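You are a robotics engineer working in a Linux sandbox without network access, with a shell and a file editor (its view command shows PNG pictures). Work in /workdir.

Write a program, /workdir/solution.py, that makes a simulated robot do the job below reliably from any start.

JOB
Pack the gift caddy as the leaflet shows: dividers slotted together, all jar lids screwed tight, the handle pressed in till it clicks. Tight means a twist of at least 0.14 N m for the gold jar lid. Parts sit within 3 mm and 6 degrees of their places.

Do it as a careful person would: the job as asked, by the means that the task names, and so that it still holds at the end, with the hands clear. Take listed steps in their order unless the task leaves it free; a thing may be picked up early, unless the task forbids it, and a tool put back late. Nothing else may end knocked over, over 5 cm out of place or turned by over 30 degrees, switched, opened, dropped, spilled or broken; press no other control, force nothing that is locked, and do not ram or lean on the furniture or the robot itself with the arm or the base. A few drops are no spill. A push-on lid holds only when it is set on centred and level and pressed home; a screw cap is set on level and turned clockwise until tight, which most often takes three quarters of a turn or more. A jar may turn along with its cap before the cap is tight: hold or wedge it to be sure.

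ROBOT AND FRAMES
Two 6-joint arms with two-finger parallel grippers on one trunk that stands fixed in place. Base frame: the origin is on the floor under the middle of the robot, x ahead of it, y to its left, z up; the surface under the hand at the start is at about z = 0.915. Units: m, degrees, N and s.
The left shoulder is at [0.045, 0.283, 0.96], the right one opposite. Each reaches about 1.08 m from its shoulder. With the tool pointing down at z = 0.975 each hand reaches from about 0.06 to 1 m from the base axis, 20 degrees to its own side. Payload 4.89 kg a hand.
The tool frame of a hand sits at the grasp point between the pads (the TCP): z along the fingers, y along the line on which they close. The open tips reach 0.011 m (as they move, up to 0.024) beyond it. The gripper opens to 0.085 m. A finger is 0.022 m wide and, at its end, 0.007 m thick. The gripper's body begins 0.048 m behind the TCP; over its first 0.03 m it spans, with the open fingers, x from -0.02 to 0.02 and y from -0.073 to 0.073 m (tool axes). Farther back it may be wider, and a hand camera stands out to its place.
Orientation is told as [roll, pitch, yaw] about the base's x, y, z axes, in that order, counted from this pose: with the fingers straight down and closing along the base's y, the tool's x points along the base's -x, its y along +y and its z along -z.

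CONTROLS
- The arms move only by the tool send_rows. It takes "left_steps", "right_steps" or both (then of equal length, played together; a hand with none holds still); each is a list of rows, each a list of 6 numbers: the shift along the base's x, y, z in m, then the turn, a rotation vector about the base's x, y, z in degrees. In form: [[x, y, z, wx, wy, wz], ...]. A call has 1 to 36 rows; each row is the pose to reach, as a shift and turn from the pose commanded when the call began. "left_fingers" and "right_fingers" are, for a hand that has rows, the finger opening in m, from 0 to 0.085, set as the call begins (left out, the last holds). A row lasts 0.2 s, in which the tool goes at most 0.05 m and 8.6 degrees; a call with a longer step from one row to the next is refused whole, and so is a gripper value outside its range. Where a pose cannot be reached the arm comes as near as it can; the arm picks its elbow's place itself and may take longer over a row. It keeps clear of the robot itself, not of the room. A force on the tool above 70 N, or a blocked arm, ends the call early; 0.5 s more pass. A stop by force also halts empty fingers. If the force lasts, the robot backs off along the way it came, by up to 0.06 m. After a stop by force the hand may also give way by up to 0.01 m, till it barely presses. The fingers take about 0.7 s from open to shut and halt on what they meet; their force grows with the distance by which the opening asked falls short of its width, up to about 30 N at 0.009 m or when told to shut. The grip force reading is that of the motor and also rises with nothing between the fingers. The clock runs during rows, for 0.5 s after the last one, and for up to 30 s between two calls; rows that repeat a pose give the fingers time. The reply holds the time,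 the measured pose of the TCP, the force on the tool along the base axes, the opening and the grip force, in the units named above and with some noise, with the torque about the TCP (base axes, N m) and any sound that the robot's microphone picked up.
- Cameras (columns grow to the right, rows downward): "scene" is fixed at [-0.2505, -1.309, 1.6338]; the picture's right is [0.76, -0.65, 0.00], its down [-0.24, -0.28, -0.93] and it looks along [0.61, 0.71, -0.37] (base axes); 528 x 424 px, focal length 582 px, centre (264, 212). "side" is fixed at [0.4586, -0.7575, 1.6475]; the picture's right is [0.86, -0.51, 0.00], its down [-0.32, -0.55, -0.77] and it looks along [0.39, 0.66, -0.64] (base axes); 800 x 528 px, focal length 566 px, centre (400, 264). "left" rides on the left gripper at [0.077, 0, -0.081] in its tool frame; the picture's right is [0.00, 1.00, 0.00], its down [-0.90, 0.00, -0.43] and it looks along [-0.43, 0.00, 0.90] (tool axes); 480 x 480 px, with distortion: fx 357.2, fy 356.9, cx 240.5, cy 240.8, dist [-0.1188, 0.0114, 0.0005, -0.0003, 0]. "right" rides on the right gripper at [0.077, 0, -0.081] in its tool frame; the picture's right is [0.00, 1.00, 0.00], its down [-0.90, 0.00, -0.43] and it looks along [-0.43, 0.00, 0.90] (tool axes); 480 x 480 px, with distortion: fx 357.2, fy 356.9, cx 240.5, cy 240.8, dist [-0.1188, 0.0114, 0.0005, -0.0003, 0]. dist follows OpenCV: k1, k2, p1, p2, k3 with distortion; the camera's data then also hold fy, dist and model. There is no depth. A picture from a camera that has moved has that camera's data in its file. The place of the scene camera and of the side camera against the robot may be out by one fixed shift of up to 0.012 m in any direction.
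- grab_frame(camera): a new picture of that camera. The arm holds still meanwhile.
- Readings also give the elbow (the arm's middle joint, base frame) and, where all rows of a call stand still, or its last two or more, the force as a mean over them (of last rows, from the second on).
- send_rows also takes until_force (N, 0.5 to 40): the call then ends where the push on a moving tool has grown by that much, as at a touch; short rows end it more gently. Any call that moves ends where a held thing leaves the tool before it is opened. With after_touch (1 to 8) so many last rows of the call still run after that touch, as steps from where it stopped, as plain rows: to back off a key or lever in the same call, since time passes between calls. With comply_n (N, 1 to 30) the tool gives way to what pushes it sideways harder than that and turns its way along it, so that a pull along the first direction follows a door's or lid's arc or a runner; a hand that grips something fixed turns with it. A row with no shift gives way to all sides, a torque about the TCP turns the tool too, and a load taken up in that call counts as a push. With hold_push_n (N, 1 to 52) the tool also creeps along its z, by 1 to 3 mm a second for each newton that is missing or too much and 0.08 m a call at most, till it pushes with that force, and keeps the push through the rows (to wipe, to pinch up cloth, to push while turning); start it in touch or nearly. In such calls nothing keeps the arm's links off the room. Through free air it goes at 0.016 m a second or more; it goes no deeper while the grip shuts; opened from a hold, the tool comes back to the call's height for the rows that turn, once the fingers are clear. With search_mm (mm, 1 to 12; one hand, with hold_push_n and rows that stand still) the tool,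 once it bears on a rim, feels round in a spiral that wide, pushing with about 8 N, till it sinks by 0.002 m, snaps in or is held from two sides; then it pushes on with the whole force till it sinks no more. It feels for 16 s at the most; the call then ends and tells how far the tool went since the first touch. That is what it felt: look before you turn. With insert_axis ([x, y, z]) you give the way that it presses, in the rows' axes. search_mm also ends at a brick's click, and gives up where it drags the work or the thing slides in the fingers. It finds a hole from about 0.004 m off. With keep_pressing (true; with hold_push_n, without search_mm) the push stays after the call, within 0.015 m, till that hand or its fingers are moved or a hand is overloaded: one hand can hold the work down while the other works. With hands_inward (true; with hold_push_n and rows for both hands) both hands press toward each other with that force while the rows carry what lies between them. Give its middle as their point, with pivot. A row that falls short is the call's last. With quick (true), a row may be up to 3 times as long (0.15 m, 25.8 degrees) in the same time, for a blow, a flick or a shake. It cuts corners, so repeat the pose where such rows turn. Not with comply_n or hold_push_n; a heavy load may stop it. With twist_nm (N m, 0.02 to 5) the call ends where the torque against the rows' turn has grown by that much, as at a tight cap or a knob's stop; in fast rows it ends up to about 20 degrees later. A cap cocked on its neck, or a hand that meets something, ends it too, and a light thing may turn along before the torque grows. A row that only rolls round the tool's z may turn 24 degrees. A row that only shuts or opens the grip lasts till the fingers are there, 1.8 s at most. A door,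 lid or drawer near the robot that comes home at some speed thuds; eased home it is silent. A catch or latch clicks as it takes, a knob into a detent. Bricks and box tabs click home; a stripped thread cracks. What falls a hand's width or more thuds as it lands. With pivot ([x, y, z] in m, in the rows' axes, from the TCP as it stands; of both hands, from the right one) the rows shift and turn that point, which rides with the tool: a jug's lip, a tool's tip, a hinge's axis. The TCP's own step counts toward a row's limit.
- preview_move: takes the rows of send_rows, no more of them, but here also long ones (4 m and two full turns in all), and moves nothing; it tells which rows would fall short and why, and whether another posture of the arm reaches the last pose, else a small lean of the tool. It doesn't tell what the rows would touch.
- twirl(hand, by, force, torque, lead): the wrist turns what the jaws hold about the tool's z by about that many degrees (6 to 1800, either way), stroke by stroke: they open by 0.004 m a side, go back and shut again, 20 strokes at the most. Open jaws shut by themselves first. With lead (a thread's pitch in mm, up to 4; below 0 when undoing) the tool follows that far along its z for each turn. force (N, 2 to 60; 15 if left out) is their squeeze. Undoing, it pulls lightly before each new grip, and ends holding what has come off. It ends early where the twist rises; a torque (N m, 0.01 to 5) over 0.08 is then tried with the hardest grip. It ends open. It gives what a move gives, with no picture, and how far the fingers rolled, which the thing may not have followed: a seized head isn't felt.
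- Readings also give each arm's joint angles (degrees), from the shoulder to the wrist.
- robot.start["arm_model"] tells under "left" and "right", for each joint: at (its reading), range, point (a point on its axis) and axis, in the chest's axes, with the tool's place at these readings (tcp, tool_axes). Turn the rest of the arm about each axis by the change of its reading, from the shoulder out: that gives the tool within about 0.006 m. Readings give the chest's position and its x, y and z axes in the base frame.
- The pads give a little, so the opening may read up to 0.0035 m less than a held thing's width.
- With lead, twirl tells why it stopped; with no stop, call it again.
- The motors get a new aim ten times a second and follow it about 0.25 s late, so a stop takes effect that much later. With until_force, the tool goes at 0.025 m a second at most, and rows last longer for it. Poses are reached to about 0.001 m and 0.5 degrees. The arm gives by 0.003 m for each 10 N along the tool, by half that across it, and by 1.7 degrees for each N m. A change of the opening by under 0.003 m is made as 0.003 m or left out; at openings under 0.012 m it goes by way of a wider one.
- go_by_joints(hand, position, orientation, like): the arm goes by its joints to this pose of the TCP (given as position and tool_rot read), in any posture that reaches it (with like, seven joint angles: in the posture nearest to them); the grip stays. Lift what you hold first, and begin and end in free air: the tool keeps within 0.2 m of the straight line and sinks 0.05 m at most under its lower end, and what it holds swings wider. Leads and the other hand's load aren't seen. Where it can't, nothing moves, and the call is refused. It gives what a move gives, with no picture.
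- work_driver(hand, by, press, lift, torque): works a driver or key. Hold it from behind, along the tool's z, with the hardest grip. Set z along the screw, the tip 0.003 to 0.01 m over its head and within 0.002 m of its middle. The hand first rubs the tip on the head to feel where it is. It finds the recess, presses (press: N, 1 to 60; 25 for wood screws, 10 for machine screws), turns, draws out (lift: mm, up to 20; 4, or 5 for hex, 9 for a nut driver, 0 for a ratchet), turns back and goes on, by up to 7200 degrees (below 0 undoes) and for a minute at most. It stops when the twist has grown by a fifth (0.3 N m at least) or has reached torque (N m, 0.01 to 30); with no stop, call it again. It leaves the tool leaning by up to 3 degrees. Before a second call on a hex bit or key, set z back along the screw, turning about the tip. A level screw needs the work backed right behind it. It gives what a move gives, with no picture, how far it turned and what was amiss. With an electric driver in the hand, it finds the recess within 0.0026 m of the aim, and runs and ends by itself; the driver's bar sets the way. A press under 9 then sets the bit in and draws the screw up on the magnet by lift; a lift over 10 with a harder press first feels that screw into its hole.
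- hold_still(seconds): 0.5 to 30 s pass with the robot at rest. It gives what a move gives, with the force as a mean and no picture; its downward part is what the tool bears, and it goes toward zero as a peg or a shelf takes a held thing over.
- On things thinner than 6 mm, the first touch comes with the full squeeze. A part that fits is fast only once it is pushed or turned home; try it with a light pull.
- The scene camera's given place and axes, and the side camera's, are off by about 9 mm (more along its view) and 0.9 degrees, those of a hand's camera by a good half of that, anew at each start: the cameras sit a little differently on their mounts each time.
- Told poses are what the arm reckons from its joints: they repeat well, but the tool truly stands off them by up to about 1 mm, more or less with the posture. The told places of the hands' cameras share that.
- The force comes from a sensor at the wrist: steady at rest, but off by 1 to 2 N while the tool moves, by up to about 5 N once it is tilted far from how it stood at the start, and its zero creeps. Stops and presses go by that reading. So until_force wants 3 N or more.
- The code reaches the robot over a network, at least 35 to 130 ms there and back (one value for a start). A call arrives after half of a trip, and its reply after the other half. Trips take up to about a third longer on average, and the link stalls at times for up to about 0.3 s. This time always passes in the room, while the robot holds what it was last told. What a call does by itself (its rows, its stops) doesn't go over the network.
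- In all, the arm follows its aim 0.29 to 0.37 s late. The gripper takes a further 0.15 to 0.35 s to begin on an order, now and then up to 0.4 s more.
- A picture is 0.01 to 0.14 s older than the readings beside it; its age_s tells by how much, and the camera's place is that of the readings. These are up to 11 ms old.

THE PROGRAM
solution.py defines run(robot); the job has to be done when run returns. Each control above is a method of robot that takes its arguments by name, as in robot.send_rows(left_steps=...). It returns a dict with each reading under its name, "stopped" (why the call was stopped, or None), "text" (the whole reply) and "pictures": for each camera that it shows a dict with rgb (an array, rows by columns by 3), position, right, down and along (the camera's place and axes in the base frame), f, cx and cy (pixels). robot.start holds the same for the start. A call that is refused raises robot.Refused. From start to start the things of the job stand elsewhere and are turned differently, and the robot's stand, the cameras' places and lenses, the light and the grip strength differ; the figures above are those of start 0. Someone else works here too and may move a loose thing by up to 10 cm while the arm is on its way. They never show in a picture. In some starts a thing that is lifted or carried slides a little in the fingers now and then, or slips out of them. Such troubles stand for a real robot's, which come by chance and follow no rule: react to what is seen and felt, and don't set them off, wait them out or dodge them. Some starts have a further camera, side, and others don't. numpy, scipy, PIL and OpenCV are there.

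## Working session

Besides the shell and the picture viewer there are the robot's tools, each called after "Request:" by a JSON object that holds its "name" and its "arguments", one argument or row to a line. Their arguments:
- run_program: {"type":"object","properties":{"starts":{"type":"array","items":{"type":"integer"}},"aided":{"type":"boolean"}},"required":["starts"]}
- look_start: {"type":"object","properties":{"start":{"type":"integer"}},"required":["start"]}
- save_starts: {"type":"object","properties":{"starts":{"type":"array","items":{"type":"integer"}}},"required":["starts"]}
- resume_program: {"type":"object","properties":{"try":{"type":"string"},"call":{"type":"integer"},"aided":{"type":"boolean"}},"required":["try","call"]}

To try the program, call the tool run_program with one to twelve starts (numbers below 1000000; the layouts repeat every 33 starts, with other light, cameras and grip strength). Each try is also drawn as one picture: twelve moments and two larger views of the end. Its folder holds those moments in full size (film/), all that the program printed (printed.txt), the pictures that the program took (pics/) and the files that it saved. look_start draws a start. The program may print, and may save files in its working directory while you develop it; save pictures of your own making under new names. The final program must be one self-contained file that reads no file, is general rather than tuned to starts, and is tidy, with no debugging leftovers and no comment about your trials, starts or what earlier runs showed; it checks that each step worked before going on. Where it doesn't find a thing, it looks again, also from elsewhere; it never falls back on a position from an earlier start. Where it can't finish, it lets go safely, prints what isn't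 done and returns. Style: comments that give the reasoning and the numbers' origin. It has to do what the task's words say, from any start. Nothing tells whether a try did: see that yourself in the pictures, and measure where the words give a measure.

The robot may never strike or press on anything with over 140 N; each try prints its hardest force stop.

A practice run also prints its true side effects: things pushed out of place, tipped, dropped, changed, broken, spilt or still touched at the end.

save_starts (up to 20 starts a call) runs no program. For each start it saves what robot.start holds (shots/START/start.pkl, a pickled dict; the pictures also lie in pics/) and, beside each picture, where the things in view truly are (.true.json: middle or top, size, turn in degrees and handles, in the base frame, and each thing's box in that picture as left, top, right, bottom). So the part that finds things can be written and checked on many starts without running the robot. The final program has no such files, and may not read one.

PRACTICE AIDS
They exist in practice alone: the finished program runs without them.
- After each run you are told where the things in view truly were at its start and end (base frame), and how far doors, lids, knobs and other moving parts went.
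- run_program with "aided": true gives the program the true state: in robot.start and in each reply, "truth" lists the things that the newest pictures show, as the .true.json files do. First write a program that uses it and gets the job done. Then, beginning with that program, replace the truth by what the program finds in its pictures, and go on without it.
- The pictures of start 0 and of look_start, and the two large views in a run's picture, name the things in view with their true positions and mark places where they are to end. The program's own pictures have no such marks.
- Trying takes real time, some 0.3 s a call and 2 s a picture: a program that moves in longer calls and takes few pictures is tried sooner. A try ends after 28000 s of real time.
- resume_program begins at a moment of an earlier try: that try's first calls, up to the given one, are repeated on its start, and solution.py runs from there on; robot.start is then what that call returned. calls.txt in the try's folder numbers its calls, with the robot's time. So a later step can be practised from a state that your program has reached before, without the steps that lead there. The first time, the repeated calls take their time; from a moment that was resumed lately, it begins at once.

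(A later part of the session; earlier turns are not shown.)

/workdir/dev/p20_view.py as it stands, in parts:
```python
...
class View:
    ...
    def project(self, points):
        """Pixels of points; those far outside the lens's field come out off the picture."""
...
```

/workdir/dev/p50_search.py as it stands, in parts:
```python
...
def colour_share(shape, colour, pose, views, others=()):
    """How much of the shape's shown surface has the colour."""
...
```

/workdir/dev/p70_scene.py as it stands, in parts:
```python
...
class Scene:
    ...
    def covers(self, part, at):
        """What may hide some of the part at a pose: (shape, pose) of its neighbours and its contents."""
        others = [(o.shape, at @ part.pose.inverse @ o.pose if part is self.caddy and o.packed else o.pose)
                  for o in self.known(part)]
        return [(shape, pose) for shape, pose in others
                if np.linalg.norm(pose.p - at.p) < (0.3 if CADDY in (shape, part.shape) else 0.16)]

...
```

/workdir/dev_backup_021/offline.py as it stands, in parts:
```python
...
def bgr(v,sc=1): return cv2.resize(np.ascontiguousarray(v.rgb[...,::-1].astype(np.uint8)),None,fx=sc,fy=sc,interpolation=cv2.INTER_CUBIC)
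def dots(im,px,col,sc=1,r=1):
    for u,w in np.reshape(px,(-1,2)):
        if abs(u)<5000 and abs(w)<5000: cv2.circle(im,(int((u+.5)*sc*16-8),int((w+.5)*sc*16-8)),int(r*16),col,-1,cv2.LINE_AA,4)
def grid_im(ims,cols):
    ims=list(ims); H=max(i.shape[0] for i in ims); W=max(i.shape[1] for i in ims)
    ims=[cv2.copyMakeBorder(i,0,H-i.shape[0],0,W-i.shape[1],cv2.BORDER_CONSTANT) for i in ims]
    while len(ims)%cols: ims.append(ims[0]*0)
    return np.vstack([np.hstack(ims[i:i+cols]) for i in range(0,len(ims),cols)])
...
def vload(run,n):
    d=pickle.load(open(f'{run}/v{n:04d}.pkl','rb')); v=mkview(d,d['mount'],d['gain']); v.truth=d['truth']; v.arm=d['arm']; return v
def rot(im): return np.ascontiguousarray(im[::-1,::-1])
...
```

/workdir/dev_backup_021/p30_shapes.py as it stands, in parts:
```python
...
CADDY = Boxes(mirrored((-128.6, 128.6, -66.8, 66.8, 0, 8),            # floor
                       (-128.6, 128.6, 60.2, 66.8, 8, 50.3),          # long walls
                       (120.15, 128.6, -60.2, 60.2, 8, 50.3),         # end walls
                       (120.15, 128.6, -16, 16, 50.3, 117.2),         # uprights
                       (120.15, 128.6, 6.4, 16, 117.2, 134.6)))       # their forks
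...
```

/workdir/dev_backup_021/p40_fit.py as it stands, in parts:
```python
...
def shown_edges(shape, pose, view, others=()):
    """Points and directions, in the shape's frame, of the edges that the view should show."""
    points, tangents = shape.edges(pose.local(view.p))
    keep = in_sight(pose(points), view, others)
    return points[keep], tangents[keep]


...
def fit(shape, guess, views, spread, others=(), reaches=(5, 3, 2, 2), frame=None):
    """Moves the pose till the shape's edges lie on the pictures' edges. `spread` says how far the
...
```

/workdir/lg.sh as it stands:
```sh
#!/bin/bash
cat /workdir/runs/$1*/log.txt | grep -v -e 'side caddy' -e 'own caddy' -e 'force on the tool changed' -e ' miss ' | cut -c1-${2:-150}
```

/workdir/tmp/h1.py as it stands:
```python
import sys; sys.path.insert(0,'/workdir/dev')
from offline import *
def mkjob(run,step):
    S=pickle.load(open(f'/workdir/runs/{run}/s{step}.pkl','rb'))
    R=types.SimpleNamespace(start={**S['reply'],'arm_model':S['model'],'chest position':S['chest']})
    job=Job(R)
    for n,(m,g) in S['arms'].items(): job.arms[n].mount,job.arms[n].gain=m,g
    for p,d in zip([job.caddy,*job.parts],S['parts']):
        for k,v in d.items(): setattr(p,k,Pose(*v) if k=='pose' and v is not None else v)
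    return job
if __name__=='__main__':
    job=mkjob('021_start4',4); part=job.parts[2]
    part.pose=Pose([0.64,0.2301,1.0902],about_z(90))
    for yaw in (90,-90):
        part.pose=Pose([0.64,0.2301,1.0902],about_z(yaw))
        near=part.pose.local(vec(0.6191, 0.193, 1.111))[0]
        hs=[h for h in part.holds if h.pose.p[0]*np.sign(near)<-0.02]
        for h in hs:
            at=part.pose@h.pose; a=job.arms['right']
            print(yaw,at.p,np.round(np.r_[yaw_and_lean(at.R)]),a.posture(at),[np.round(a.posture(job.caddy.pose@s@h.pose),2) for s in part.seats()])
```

```bash
cd /workdir && for s in 29 18 0; do echo == $s; grep -E 'TROUBLE|STOP|SOUND|ABORT|ways|level' runs/022_start$s/log.txt | grep -v -e 'force on the tool changed' -e 'twist' | cut -c1-170; done
```

```text
== 29
#322 TROUBLE the caddy is not where it was [0.6141 0.1214 0.9244] t 762.4000
#334 TROUBLE the caddy is not where it was [0.6149 0.1128 0.9231] t 791.1000
#371 TROUBLE the caddy is not where it was [0.615  0.1299 0.923 ] t 861.9000
#403 TROUBLE the caddy is not to be found [0.615  0.1299 0.923 ] t 907.6000
#435 TROUBLE the caddy is not to be found [0.615  0.1299 0.923 ] t 958.1000
#467 TROUBLE the caddy is not to be found [0.615  0.1299 0.923 ] t 1009.3000
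#499 TROUBLE the caddy is not to be found [ 0.7602 -0.2539  0.924 ] t 1061.2000
ABORT ('TROUBLE', Trouble('the caddy is not to be found'), array([ 0.7602, -0.2538,  0.924 ]), 't', 1113.9)
    say("TROUBLE", trouble, part.pose.p if part.pose else None, "t", self.link.reply["t"])
    if _T[0]>MAXT: _L.write('ABORT '+str(w)+'\n'); _L.flush(); raise RuntimeError('too many troubles')
== 18
#159   STOP stopped in row 19 (left hand): the held thing left the tool; the commanded pose is now the measured one
#159 TROUBLE the cocoa tin slipped out of the hand [0.7007 0.0821 0.949 ] t 378.8000
#168 level cocoa tin r=0.14 [0.6714 0.165  0.9202] 3.6 t0.3 err [-19.7  -0.2  -1.5] 0.6 tilt 42
#168 ways [(np.float64(0.34), 33), (np.float64(0.3), 147)]
#211   STOP stopped in row 22 (left hand): the held thing left the tool; the commanded pose is now the measured one
#211 TROUBLE the tea tin slipped out of the hand [0.697  0.0302 0.9487] t 511.9000
#220 level tea tin r=0.12 [0.7013 0.1083 0.9483] -152.7 t90.0 err [ -3.8  14.4 -10.7] 0.3 tilt 38
#220 ways [(np.float64(0.52), 37), (np.float64(0.35), 143)]
#299 TROUBLE the strawberry jar could not be gripped [ 0.8391 -0.335   0.924 ] t 726.2000
#308 level strawberry jar r=0.36 [ 0.9163 -0.3884  0.9222] -0.0 t0.0 err [ 1.3 -1.4 -5.3] 83.0 tilt 0
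#316 TROUBLE the strawberry jar could not be gripped [ 0.908  -0.386   0.9701] t 765.8000
#324 level strawberry jar r=0.44 [ 0.9149 -0.3873  0.9238] 0.0 t0.0 err [-0.1 -1.3 -3.7] 83.0 tilt 0
#332 TROUBLE the strawberry jar could not be gripped [ 0.9108 -0.3877  0.9732] t 805.7000
#341 level strawberry jar r=0.44 [ 0.9195 -0.3833  0.9232] 0.0 t0.0 err [ 0.5 -1.3 -4.3] 85.0 tilt 0
#492   STOP stopped in row 7 (right hand): the held thing left the tool; the commanded pose is now the measured one
#496   STOP stopped in row 15 (right hand): the torque grew by the amount asked; the commanded pose is now the measured one
#501   STOP stopped in row 17 (right hand): the torque grew by the amount asked; the commanded pose is now the measured one
#502   STOP stopped in row 6 (right hand): the held thing left the tool; the commanded pose is now the measured one
#506   STOP stopped in row 11 (right hand): the torque grew by the amount asked; the commanded pose is now the measured one
#591 TROUBLE the lid 2 does not go down to its place [ 0.6169 -0.0004  1.0058] t 1359.2000
#604 ways [(np.float64(0.86), 0), (np.float64(0.9), 180)]
#625 level lid 2 r=0.57 [ 0.5971 -0.378   0.9124] 1.2 t4.8 err [-0.5 -1.7 -2.4] 167.2 tilt 180
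#625 ways [(np.float64(0.44), 33), (np.float64(0.67), 147)]
#628 TROUBLE the lid 2 is not where it was [ 0.601  -0.3782  0.9251] t 1449.6000
#636 level lid 2 r=0.58 [ 0.597  -0.3782  0.9125] 1.2 t4.8 err [-0.6 -1.9 -2.2] 167.2 tilt 180
#636 ways [(np.float64(0.4), 30), (np.float64(0.66), 150)]
ABORT ('TROUBLE', Trouble('the lid 2 is not where it was'), array([ 0.6017, -0.3788,  0.9253]), 't', 1472.9)
    say("TROUBLE", trouble, part.pose.p if part.pose else None, "t", self.link.reply["t"])
    if _T[0]>MAXT: _L.write('ABORT '+str(w)+'\n'); _L.flush(); raise RuntimeError('too many troubles')
== 0
#219   STOP stopped in row 6 (right hand): the held thing left the tool; the commanded pose is now the measured one
#219 TROUBLE the honey slipped out of the hand [ 0.9122 -0.3884  0.97  ] t 504.4000
#228 ways [(np.float64(0.61), 0), (np.float64(0.07), 180)]
#370   STOP stopped in row 7 (right hand): the held thing left the tool; the commanded pose is now the measured one
#374   STOP stopped in row 15 (right hand): the torque grew by the amount asked; the commanded pose is now the measured one
#379   STOP stopped in row 11 (right hand): the torque grew by the amount asked; the commanded pose is now the measured one
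#433   STOP stopped in row 25 (right hand): the torque grew by the amount asked; the commanded pose is now the measured one
#438   STOP stopped in row 10 (right hand): the torque grew by the amount asked; the commanded pose is now the measured one
#492   STOP stopped in row 25 (right hand): the torque grew by the amount asked; the commanded pose is now the measured one
#497   STOP stopped in row 11 (right hand): the torque grew by the amount asked; the commanded pose is now the measured one
#557   STOP stopped in row 23 (right hand): the torque grew by the amount asked; the commanded pose is now the measured one
#562   STOP stopped in row 11 (right hand): the torque grew by the amount asked; the commanded pose is now the measured one
#623   SOUND heard: snap
```

View /workdir/runs/022_start18/film.png

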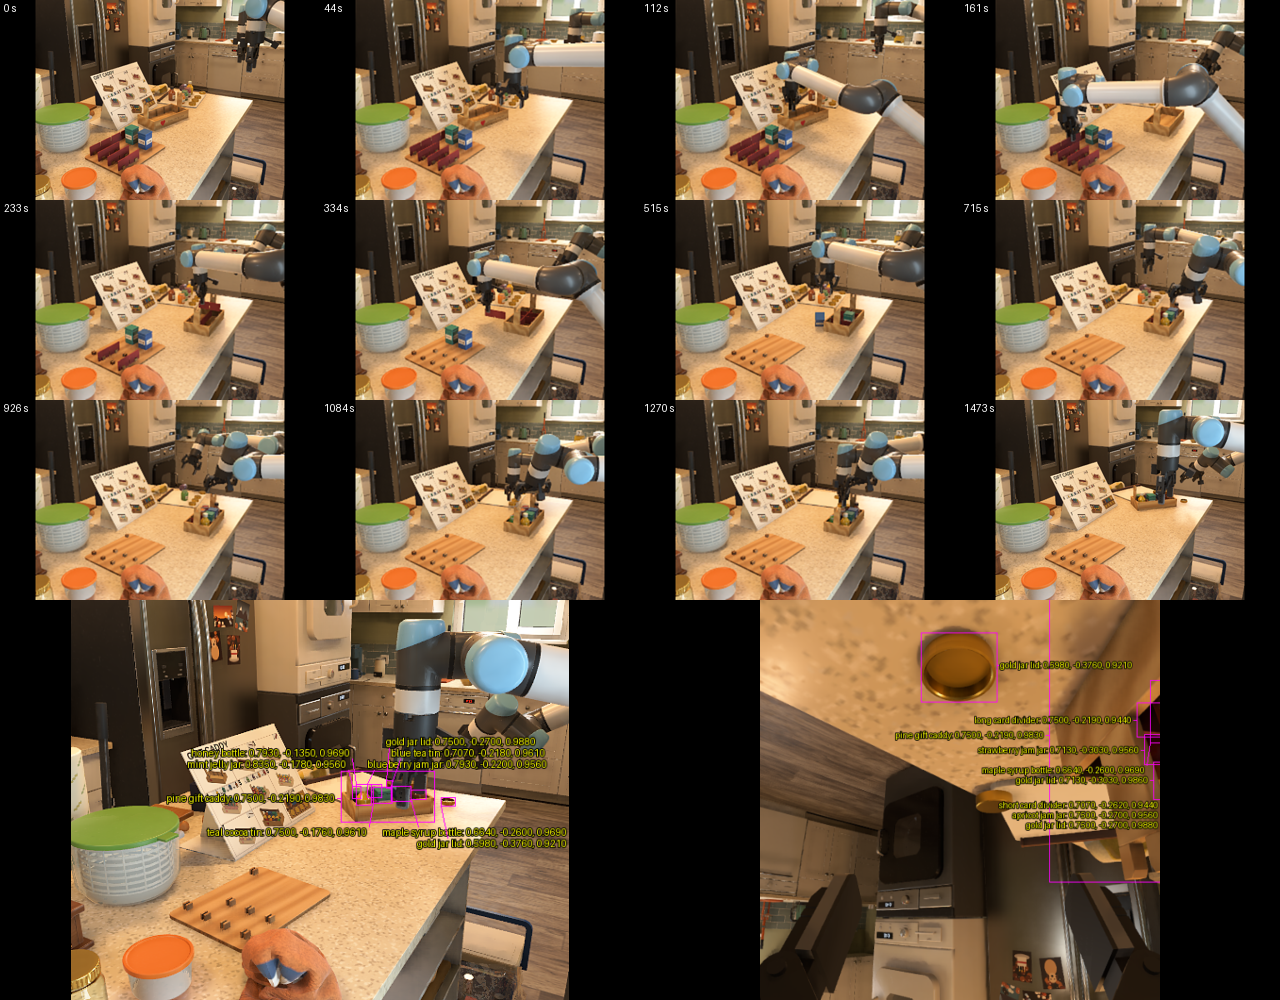

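```bash
cd /workdir && ./lg.sh 022_start18 150 | awk -F'[# ]' '$2>=155 && $2<=345' | grep -v -e 'seat error' -e '====' | head -75
```

```text
#157 grip cocoa tin 0.0469 t 372.9000
#159   STOP stopped in row 19 (left hand): the held thing left the tool; the commanded pose is now the measured one
#159 TROUBLE the cocoa tin slipped out of the hand [0.7007 0.0821 0.949 ] t 378.8000
#168 level cocoa tin r=0.14 [0.6714 0.165  0.9202] 3.6 t0.3 err [-19.7  -0.2  -1.5] 0.6 tilt 42
#168 ways [(np.float64(0.34), 33), (np.float64(0.3), 147)]
#168  cocoa tin r=0.34 [0.7079 0.1669 0.9222] 2.7 t32.9 err [-3.3  0.7 -5.6] -0.3 tilt 42
#168 plan cocoa tin 7.0000 right [-177.    1.   -9.    0.] [  0.   0. -24.   0.] 0
#172 hover cocoa tin r=0.62 [0.714  0.1661 0.9275] 3.0 t40.2 err [-1.  -0.2 -3. ] 0.0 tilt 42
#176 grip cocoa tin 0.0469 t 422.1000
#181 held cocoa tin r=0.31 [ 0.7 -2.1  1.9]
#181 held cocoa tin r=0.31 [0.555  0.0621 0.9799] -179.9 t0.1 err [ 2.   0.1 -1.9] 0.1 tilt 2
#185 down [-0.4837  0.0225 -1.8138] [ 0.1 -0.2  1.4]
#190 packed cocoa tin r=0.65 [0.551  0.0604 0.9239] -179.4 t0.0 err [ 0.1 -0.6  0.1] 0.6 tilt 0
#190 plan cocoa tin 3.1700 right [ 1.  0. -0.  0.] [ 0. -0.  0.  0.] 0
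#196 grip cocoa tin 0.0469 t 472.9000
#202 packed cocoa tin r=0.51 [0.5541 0.0606 0.9234] -178.8 t0.1 err [ 0.2 -0.4 -0.3] 1.2 tilt 0
#202 plan tea tin 0.2600 left [-9.  0. -0.  0.] [-90.  -0.  -0.   0.] 0
#205 hover tea tin r=0.63 [0.7253 0.4051 0.924 ] 81.5 t0.0 err [-0.7  0.1 -0.7] -0.5 tilt 0
#209 grip tea tin 0.0469 t 502.5000
#211   STOP stopped in row 22 (left hand): the held thing left the tool; the commanded pose is now the measured one
#211 TROUBLE the tea tin slipped out of the hand [0.697  0.0302 0.9487] t 511.9000
#220 level tea tin r=0.12 [0.7013 0.1083 0.9483] -152.7 t90.0 err [ -3.8  14.4 -10.7] 0.3 tilt 38
#220 ways [(np.float64(0.52), 37), (np.float64(0.35), 143)]
#220  tea tin r=0.52 [0.6986 0.1073 0.9275] 27.1 t37.0 err [ 0.3  0.1 -1.7] 0.1 tilt 38
#220 plan tea tin 2.7300 left [-63. -11.  -6.   0.] [-90.  24.   0.  -0.] 0
#222 hover tea tin r=0.81 [0.6984 0.1076 0.929 ] 27.3 t36.8 err [ 0.   0.4 -0.2] 0.3 tilt 38
#226 grip tea tin 0.0469 t 545.6000
#230 held tea tin r=0.40 [ 1.3  0.7 -0.9]
#230 held tea tin r=0.40 [0.5544 0.0009 0.9798] 0.2 t0.3 err [0.3 0.1 0.1] 0.2 tilt 1
#234 down [ 0.2494 -0.5055 -1.0898] [ 1.7 -1.3  1. ]
#239 packed tea tin r=0.53 [0.5538 0.0017 0.9242] 1.2 t0.1 err [-1.2  0.6  0.5] 1.2 tilt 0
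#239 plan maple syrup 1.1600 right [ 0.  0. -8.  0.] [-10.  -1.  -8.   0.] 0
#242 hover maple syrup r=0.44 [ 0.9019 -0.2219  0.9238] 0.4 t0.0 err [-0.1 -0.9 -1. ] 83.4 tilt 0
#246 grip maple syrup 0.0238 t 593.7000
#251 held maple syrup r=0.46 [-0.1 -0.7  1. ]
#251 held maple syrup r=0.46 [ 0.5541 -0.0587  0.9803] -9.9 t0.1 err [ 0.1 -0.8 -0.6] 83.1 tilt 1
#255 down [ 0.4084  0.0448 -1.093 ] [-0.5 -0.3  0.7]
#260 packed maple syrup r=0.63 [ 0.5548 -0.0598  0.9248] -9.8 t0.1 err [-0.2 -0.8  1. ] 83.2 tilt 0
#260 plan honey 0.0000 right [-10.   0.   0.  -0.] [40.  0.  0. -0.] 0
#262 hover honey r=0.55 [ 0.8484 -0.3977  0.9242] 3.1 t0.1 err [-0.7 -0.8 -0.7] -12.9 tilt 0
#266 grip honey 0.0238 t 645.0000
#271 held honey r=0.49 [-0.3  4.4  1.3]
#271 held honey r=0.49 [0.5533 0.1197 0.9765] 50.0 t1.2 err [ 0.1 -0.8 -0.4] -15.0 tilt 0
#275 down [ 0.4338  0.0278 -0.6504] [-0.6 -0.3  0.8]
#280 packed honey r=0.70 [0.5553 0.1223 0.9251] 50.2 t0.1 err [0.3 0.2 1.2] -15.8 tilt 0
#280 plan honey 3.0000 right [40.  0. -0.  0.] [40.  0. -0.  0.] 0
#286 grip honey 0.0238 t 698.1000
#292 packed honey r=0.77 [0.5547 0.1209 0.9248] 50.2 t0.1 err [-0.4 -0.1  1. ] -15.8 tilt 0
#292 plan strawberry jar 0.0100 right [-0. -0. -0.  0.] [30.  0.  0. -0.] 0
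#294 hover strawberry jar r=0.47 [ 0.8391 -0.335   0.924 ] 0.6 t0.1 err [ 0.  -0.1 -3.5] 83.6 tilt 0
#298 grip strawberry jar 0.0271 t 724.4000
#299 TROUBLE the strawberry jar could not be gripped [ 0.8391 -0.335   0.924 ] t 726.2000
#308 level strawberry jar r=0.36 [ 0.9163 -0.3884  0.9222] -0.0 t0.0 err [ 1.3 -1.4 -5.3] 83.0 tilt 0
#308  strawberry jar r=0.45 [ 0.9083 -0.3863  0.9723] 84.4 t140.7 err [11.3 -4.2 -7.6] 167.4 tilt 0
#308 plan strawberry jar 4.5000 right [-28.  13.   1.  -0.] [-10.  -8. -44.   0.] 90
#311 hover strawberry jar r=0.45 [ 0.908  -0.386   0.9701] 84.6 t138.1 err [11.8 -4.8 -8.8] 167.6 tilt 0
#315 grip strawberry jar 0.0502 t 764.0000
#316 TROUBLE the strawberry jar could not be gripped [ 0.908  -0.386   0.9701] t 765.8000
#324 level strawberry jar r=0.44 [ 0.9149 -0.3873  0.9238] 0.0 t0.0 err [-0.1 -1.3 -3.7] 83.0 tilt 0
#324  strawberry jar r=0.40 [ 0.9102 -0.3874  0.9734] -100.5 t153.7 err [  8.2  -2.1 -10. ] -17.5 tilt 0
#324 plan strawberry jar 9.2600 right [-52.  37.  -1.   0.] [-10.  -8. -44.   0.] 90
#327 hover strawberry jar r=0.46 [ 0.9108 -0.3877  0.9732] -100.5 t154.8 err [  8.3  -2.  -10.4] -17.5 tilt 0
#331 grip strawberry jar 0.0521 t 803.3000
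#332 TROUBLE the strawberry jar could not be gripped [ 0.9108 -0.3877  0.9732] t 805.7000
#341 level strawberry jar r=0.44 [ 0.9195 -0.3833  0.9232] 0.0 t0.0 err [ 0.5 -1.3 -4.3] 85.0 tilt 0
#341  strawberry jar r=0.44 [ 0.9191 -0.3833  0.924 ] 0.0 t0.0 err [ 0.1 -1.3 -3.5] 85.0 tilt 0
#341 plan strawberry jar 0.0100 right [-10.   0.   0.  -0.] [30.  0.  0. -0.] 0
#343 hover strawberry jar r=0.45 [ 0.9193 -0.3832  0.9238] 0.4 t0.1 err [ 0.3 -1.2 -3.7] 85.4 tilt 0
```

```bash
cd /workdir && ./lg.sh 022_start18 150 | awk -F'[# ]' '$2>=510' | grep -v '^ ' | head -60; echo; awk -F'[# ]' '$2>=300 && $2<=372' runs/022_start29/log.txt | grep -v 'force on the tool'| cut -c1-150
```

```text
#511 packed lid 1 r=0.60 [ 0.6168 -0.0623  0.9819] 55.8 t0.1 err [-0.2 -1.3  2.2] -2.2 tilt 0
#511 seat error [ 1.0129 -2.6412  0.    ] 0.0000
#511 plan lid 1 0.0300 right [36.  0. -0.  0.] [36.  0. -0.  0.] 0
#517 grip lid 1 0.0459 t 1235.1000
#523 packed lid 1 r=0.51 [ 0.616  -0.0603  0.9818] 57.0 t0.1 err [ 0.  -1.3  2.1] 0.0 tilt 0
#523 seat error [ 0.1625 -0.5972  0.    ] 0.0000
#523 ==== step 15 t 1244.5000 cpu 74
#523 plan lid 2 0.0600 right [-20.   0.   0.  -0.] [40. -0.  0.  0.] 0
#526 hover lid 2 r=0.47 [ 0.7585 -0.2747  0.9238] 0.4 t0.1 err [-0.5 -0.7  0.1] 83.4 tilt 0
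#530 grip lid 2 0.0465 t 1262.0000
#534 held lid 2 r=0.64 [ 0.2  2.5 -0.8]
#534 held lid 2 r=0.64 [ 0.6158 -0.0006  1.0058] 60.2 t0.2 err [-1.2 -0.6  3.1] 91.2 tilt 0
#538 down [ 0.2678 -0.0461  4.4856] [-1.6 -0.3  0.3]
#541 down [0.9678 1.3539 4.6856] [-1.2 -1.   0.9]
#544 down [-0.8322 -1.6461  4.3856] [-0.9 -0.7  0.7]
#547 down [-1.5322  0.8539  4.7856] [-1.5 -0.7  0.3]
#550 down [ 1.1678 -0.6461  4.5856] [-1.1 -0.4  0.3]
#554 held lid 2 r=0.60 [0.3 2.2 0.2]
#554 held lid 2 r=0.60 [0.6169 0.0002 1.0058] 60.2 t0.3 err [-0.1 -0.8  2.1] 92.2 tilt 1
#558 down [ 0.3076 -0.0549  4.5185] [-1.6 -0.8  0.8]
#561 down [0.6076 1.1451 4.1185] [-1.  -0.3  0.2]
#564 down [-0.3924 -0.4549  4.4185] [-1.5 -0.7  0.2]
#567 down [-1.0924 -0.0549  4.5185] [-1.1 -0.7  0.1]
#570 down [ 1.1076 -0.3549  4.6185] [-0.7 -0.3  0.1]
#574 held lid 2 r=0.59 [0.2 2.4 0.1]
#574 held lid 2 r=0.59 [0.6169 0.0004 1.0051] 60.2 t0.3 err [-0.1 -0.6  2.4] 92.2 tilt 1
#578 down [ 0.08   -0.2859  4.76  ] [-1.4 -0.2  0. ]
#581 down [1.28   1.6141 4.56  ] [-1.3 -0.7  0.6]
#584 down [-0.82   -1.3859  4.56  ] [-0.8 -0.5  0.6]
#587 down [-1.72    0.4141  4.56  ] [-1.6 -0.6  0.4]
#590 down [ 1.18   -0.2859  4.56  ] [-1.1 -0.8 -0.4]
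#591 TROUBLE the lid 2 does not go down to its place [ 0.6169 -0.0004  1.0058] t 1359.2000
#604 ways [(np.float64(0.86), 0), (np.float64(0.9), 180)]
#604  lid 2 r=0.90 [ 0.8331 -0.3768  0.9366] -180.0 t180.0 err [-0.9 -0.8  0.3] -67.0 tilt 0
#604 plan lid 2 17.0500 right [-90.  63.   0.  -0.] [-10.  -9. -53.   0.] 63
#608 hover lid 2 r=0.73 [ 0.8332 -0.3775  0.9367] -179.3 t180.0 err [-0.8 -1.5  0.4] -66.3 tilt 0
#612 grip lid 2 0.0459 t 1409.9000
#625 level lid 2 r=0.57 [ 0.5971 -0.378   0.9124] 1.2 t4.8 err [-0.5 -1.7 -2.4] 167.2 tilt 180
#625 ways [(np.float64(0.44), 33), (np.float64(0.67), 147)]
#625  lid 2 r=0.68 [ 0.601  -0.3782  0.9251] -128.9 t147.2 err [-0.2 -0.9 -1.2] 37.1 tilt 180
#625 plan lid 2 8.0400 right [-22. -15. -36.   0.] [-10.   9.  52.  -0.] 55
#628 hover lid 2 r=0.31 [ 0.6045 -0.3783  0.9239] -128.9 t148.8 err [ 3.4 -1.3 -2.5] 37.1 tilt 180
#628 TROUBLE the lid 2 is not where it was [ 0.601  -0.3782  0.9251] t 1449.6000
#636 level lid 2 r=0.58 [ 0.597  -0.3782  0.9125] 1.2 t4.8 err [-0.6 -1.9 -2.2] 167.2 tilt 180
#636 ways [(np.float64(0.4), 30), (np.float64(0.66), 150)]
#636  lid 2 r=0.66 [ 0.6017 -0.3788  0.9253] -175.4 t150.4 err [ 1.4 -0.8 -1.2] -9.4 tilt 180
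#636 plan lid 2 8.5400 right [-40. -27. -33.   0.] [-10.   9.  52.  -0.] 55
#639 hover lid 2 r=0.20 [ 0.5956 -0.3781  0.9231] -177.0 t153.8 err [-4.5 -0.2 -3.6] -11.0 tilt 180
#639 Traceback (most recent call last):
<run_path>.Trouble: the lid 2 is not where it was
During handling of the above exception, another exception occurred:
RuntimeError: too many troubles

#302 own caddy r=0.66 [0.5854 0.031  0.9171] 90.3 t0.1 err [0.5 0.  1.4] 0.3 tilt 0
#302 packed blueberry jar r=0.51 [0.6152 0.0606 0.9251] 30.3 t0.1 err [ 0.2 -0.4 -1.4] 90.3 tilt 0
#302 seat error [-0.5033 -0.5039  0.    ] 0.0000
#302 ==== step 13 t 719.0000 cpu 42
#302 plan mint jar 0.2400 right [10. -0.  0.  0.] [-30.  -0.   0.   0.] 0
#304 hover mint jar r=0.49 [ 0.8335 -0.0903  0.924 ] 0.7 t0.1 err [ 1.5 -0.4 -3.5] 90.7 tilt 0
#308 grip mint jar 0.0392 t 733.6000
#311 own caddy r=0.00 [0.5852 0.0307 0.9171] 90.3 t0.1 err [ 0.3 -0.3  1.4] 0.3 tilt 0
#312 side caddy r=0.33 [0.5843 0.0308 0.9165] 90.3 t0.1 err [-0.7 -0.1  0.8] 0.3 tilt 0
#312 held mint jar r=0.34 [ 1.1 -2.4  0.4]
#312 held mint jar r=0.34 [0.616  0.1216 0.9807] -39.8 t0.3 err [ 1.  -0.6 -3.8] 91.2 tilt 0
#316 down [-0.028   0.5989 -1.439 ] [ 0.1 -1.5  0.7]
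#321 own caddy r=0.27 [0.585  0.0308 0.9171] 90.3 t0.1 err [ 0.  -0.1  1.4] 0.3 tilt 0
#322 side caddy r=0.29 [0.5843 0.0305 0.9164] 90.3 t0.1 err [-0.6 -0.5  0.7] 0.3 tilt 0
#322  caddy r=0.14 [0.5852 0.0393 0.915 ] 90.4 t0.0 err [ 0.2  8.3 -0.7] 0.4 tilt 0
#322 TROUBLE the caddy is not where it was [0.6141 0.1214 0.9244] t 762.4000
#329  caddy r=0.30 [0.5853 0.0221 0.9151] 90.5 t0.0 err [ 0.3 -8.9 -0.6] 0.5 tilt 0
#332 own caddy r=0.14 [0.5854 0.0222 0.9164] 90.2 t0.0 err [ 0.4 -8.8  0.7] 0.2 tilt 0
#334 side caddy r=0.19 [0.585  0.0213 0.9151] 90.4 t0.0 err [ 0.  -9.7 -0.6] 0.4 tilt 0
#334  caddy r=0.19 [0.5854 0.0205 0.915 ] 90.2 t0.0 err [  0.4 -10.5  -0.7] 0.2 tilt 0
#334 TROUBLE the caddy is not where it was [0.6149 0.1128 0.9231] t 791.1000
#341  caddy r=0.14 [ 0.5864 -0.0008  0.915 ] 90.3 t0.0 err [  1.4 -31.8  -0.7] 0.3 tilt 0
#367  caddy r=0.28 [0.5852 0.0393 0.915 ] 90.4 t0.0 err [ 0.2  8.3 -0.7] 0.4 tilt 0
#367  lid 1 r=0.83 [ 0.7601 -0.0908  0.924 ] -0.0 t0.0 err [ 0.1 -0.8  0.3] 90.0 tilt 0
#367  lid 2 r=0.78 [ 0.7601 -0.2535  0.924 ] -0.0 t0.0 err [  0.1 -93.5   0.3] 90.0 tilt 0
#367  lid 3 r=0.76 [ 0.76   -0.1608  0.924 ] -0.0 t0.0 err [-0.  -0.8  0.3] 90.0 tilt 0
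#367  lid 4 r=0.76 [ 0.7603 -0.0205  0.924 ] -0.0 t0.0 err [ 0.3 -0.5  0.3] 90.0 tilt 0
#367  handle r=0.74 [ 0.974  -0.0566  0.924 ] 89.8 t0.0 
#369 own caddy r=0.09 [0.5855 0.0396 0.9159] 90.3 t0.0 err [0.5 8.6 0.2] 0.3 tilt 0
#371 side caddy r=0.15 [0.5849 0.0383 0.9151] 90.3 t0.0 err [-0.1  7.3 -0.6] 0.3 tilt 0
#371  caddy r=0.11 [0.5855 0.0459 0.915 ] 90.4 t0.0 err [ 0.5 14.9 -0.7] 0.4 tilt 0
#371 TROUBLE the caddy is not where it was [0.615  0.1299 0.923 ] t 861.9000
```

```bash
cd /workdir && echo lids; for f in runs/019*/log.txt runs/02[02]*/log.txt; do grep -E 'grip lid|held lid . r=[0-9.]+ \[[^]]*\]$|down|first|touch' $f | awk '/grip lid/{g=$5} /held lid/{h=$0; n=1} /down/&&n==1{print g, h, $0; n=2} /touch/&&n==2{print "      ",$0; n=0}' | sed 's/  */ /g' | cut -c1-130 | paste - - ; done | cut -c1-170; echo; awk '/^#(531|532|533|534|535|551|552|553|554|555|571|572|575|591|592|593|594|595|596|597) /{p=1;printf "\n%s ", substr($0,1,60)} /^#/&&!/^#(531|532|533|534|535|551|552|553|554|555|571|572|575|591|592|593|594|595|596|597) /{p=0} p&&/right_position|right_wrist_force/{printf "%s ", $0}' runs/022_start18/replies.txt | sed 's/right_//g'
```

```text
lids
0.0464 #406 held lid 1 r=0.49 [ 0. 1.1 -1.1] #410 down [ 0.149 -0.2559 2.1104] [-0.3 -0.3 -0.3]	 #423 touch [0.5341 0.0216 2.4552]
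0.0460 #462 held lid 2 r=0.48 [ 0.3 1.1 -1.6] #466 down [-0.0573 0.0609 1.944 ] [ 0.5 -0.9 0.3]	 #478 touch [ 0.2706 -0.1543 2.5628]
0.0464 #525 held lid 3 r=0.67 [-0.5 1.4 -1.7] #528 down [ 0.1662 -0.581 9.3846] [-0.1 -0.4 -0.2]	 #547 touch [-0.0846 -0.1191 2.9005]
0.0464 #594 held lid 4 r=0.54 [ 0.1 -3. 0.7] #598 down [0.1981 0.3288 5.9179] [-0.1 -0.9 -0.6]	 #617 touch [-0.1078 0.2862 2.6619]
0.0464 #364 held lid 1 r=0.44 [ 0.4 0.1 -1. ] #368 down [-0.357 -0.6843 1.5824] [ 0.1 -0.3 0.8]	 #381 touch [0.4843 0.0315 1.6289]
0.0461 #433 held lid 2 r=0.56 [-1.1 1.1 -2.5] #437 down [ 0.114 -0.2797 1.6531] [-0.4 -0.2 0.8]	 #449 touch [0.3413 0.1955 1.9395]
0.0461 #483 held lid 3 r=0.67 [ 0.3 0.4 -1.7] #487 down [0.3249 0.0902 1.3209] [-0.1 0.2 1.4]	 #499 touch [-0.0357 -0.1525 1.71 ]
0.0461 #533 held lid 4 r=0.71 [ 0.6 0.2 -1.4] #537 down [-0.4703 0.1003 1.4728] [-0.1 0.3 1.5]	 #549 touch [-0.3885 0.0886 1.3429]
0.0461 #338 held lid 1 r=0.75 [ 0.7 0.7 -1.6] #342 down [-0.2128 0.1576 2.1261] [-0.1 -0.5 1.7]	 #353 touch [ 0.0075 -0.1709 2.8016]
0.0461 #407 held lid 2 r=0.70 [ 0.5 0.6 -1.4] #411 down [-0.0706 -0.2928 2.3041] [ 0.5 -1.1 0.6]	 #422 touch [-0.1256 -0.092 3.0069]
0.0461 #466 held lid 3 r=0.67 [ 0.1 0. -0.8] #470 down [-0.2413 -0.0285 2.3442] [ 0.5 -0.4 0.5]	 #481 touch [0.3734 0.1491 3.3025]
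0.0461 #526 held lid 4 r=0.34 [ 0.7 -1.3 -1.9] #530 down [-0.1592 -0.2722 1.6389] [ 0.2 -0.6 1.2]	 #541 touch [-0.1983 0.0312 3.388 ]
0.0465 #460 held lid 1 r=0.78 [ 0.7 0.2 -1.2] #464 down [-0.5771 -0.0897 1.3119] [-1.9 0. 0.5]	 #475 touch [0.197 0.3621 1.6882]
0.0465 #534 held lid 2 r=0.64 [ 0.2 2.5 -0.8] #538 down [ 0.2678 -0.0461 4.4856] [-1.6 -0.3 0.3]	0.0465 #554 held lid 2 r=0.60 [0.3 2.2 0.2] #558 down [ 0.3076 -0.0549 4.
0.0465 #574 held lid 2 r=0.59 [0.2 2.4 0.1] #578 down [ 0.08 -0.2859 4.76 ] [-1.4 -0.2 0. ]	


#531 send_rows {'left_steps': 3, 'left_fingers': 0.085} position: [0.7589, -0.2748, 0.9493] wrist_force: [-1.5, -0.8, 0.1] 
#532 send_rows {'steps': 28} position: [0.6158, -0.0005, 1.0313] wrist_force: [-1.3, -0.7, -0.2] 
#533 grab_frame {'camera': 'right'} 
#534 grab_frame {'camera': 'left'} 
#535 send_rows {'steps': 2} position: [0.6154, 0.0003, 1.0311] wrist_force: [-1.0, -0.6, -0.9] 
#551 send_rows {'steps': 7} position: [0.6171, -0.0006, 1.0307] wrist_force: [-0.9, -0.4, -2.7] 
#552 send_rows {'steps': 2} position: [0.6168, 0.0002, 1.0313] wrist_force: [-1.6, -0.6, -2.2] 
#553 grab_frame {'camera': 'right'} 
#554 grab_frame {'camera': 'left'} 
#555 send_rows {'steps': 2} position: [0.6157, -0.0002, 1.0311] wrist_force: [-1.1, -0.9, -2.0] 
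#571 send_rows {'steps': 7} position: [0.617, -0.0005, 1.0313] wrist_force: [-1.8, -0.3, -2.3] 
#572 send_rows {'steps': 2} position: [0.6168, 0.0004, 1.0306] wrist_force: [-1.2, -0.4, -2.2] 
#575 send_rows {'steps': 2} position: [0.6167, 0.0005, 1.0306] wrist_force: [-1.0, -0.3, -2.1] 
#591 send_rows {'steps': 7} position: [0.617, -0.0005, 1.0313] wrist_force: [-1.7, -0.2, -1.8] 
#592 send_rows {'steps': 23} position: [0.7583, -0.2708, 0.9922] wrist_force: [-4.0, 8.8, 4.5] 
#593 send_rows {'steps': 2} position: [0.7592, -0.2741, 0.9919] wrist_force: [-4.1, 10.8, 10.8] 
#594 send_rows {'steps': 11, 'until_force': 4.0} position: [0.7591, -0.274, 0.9921] wrist_force: [-4.7, 3.3, -0.7] 
#595 send_rows {'steps': 2, 'fingers': 0.0535} position: [0.7592, -0.274, 0.9922] wrist_force: [-1.2, 0.0, -0.3] 
#596 send_rows {'steps': 5} position: [0.759, -0.2748, 1.0168] wrist_force: [-1.0, -0.3, -0.7] 
#597 send_rows {'steps': 4} position: [0.759, -0.2749, 1.0893] wrist_force: [-0.3, 0.0, -0.3] 
```

```bash
cd /workdir/tmp && cat > h3.py <<'E'
from h1 import *
job=mkjob('022_start29',13); R='/workdir/runs/022_start29'
m=job.parts[11]; m.pose=job.caddy.pose@m.seat; m.packed=True
ims=[]
for n in (302,321,322):
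    v=vload(R,n); c=job.caddy; cov=job.covers(c,c.pose)
    pose,sup=fit(CADDY,c.pose,[v],(0.002, 0.002, 0.0008, 0.1, 0.1, 0.5),cov,(8,5,3,2,2,2))
    print(n,sup,colour_share(CADDY,'pine',pose,[v],cov))
    im=bgr(v,1); dots(im,v.project(pose(shown_edges(CADDY,pose,v,cov)[0])),(255,255,0),1,.6); ims.append(rot(im))
cv2.imwrite('a.png',grid_im(ims,3))
E
python h3.py
```

```text
302 0.8464939594268799 0.31232135154699026
321 0.89628666639328 0.04122522181238641
322 0.5673529505729675 0.3293780300823249
```

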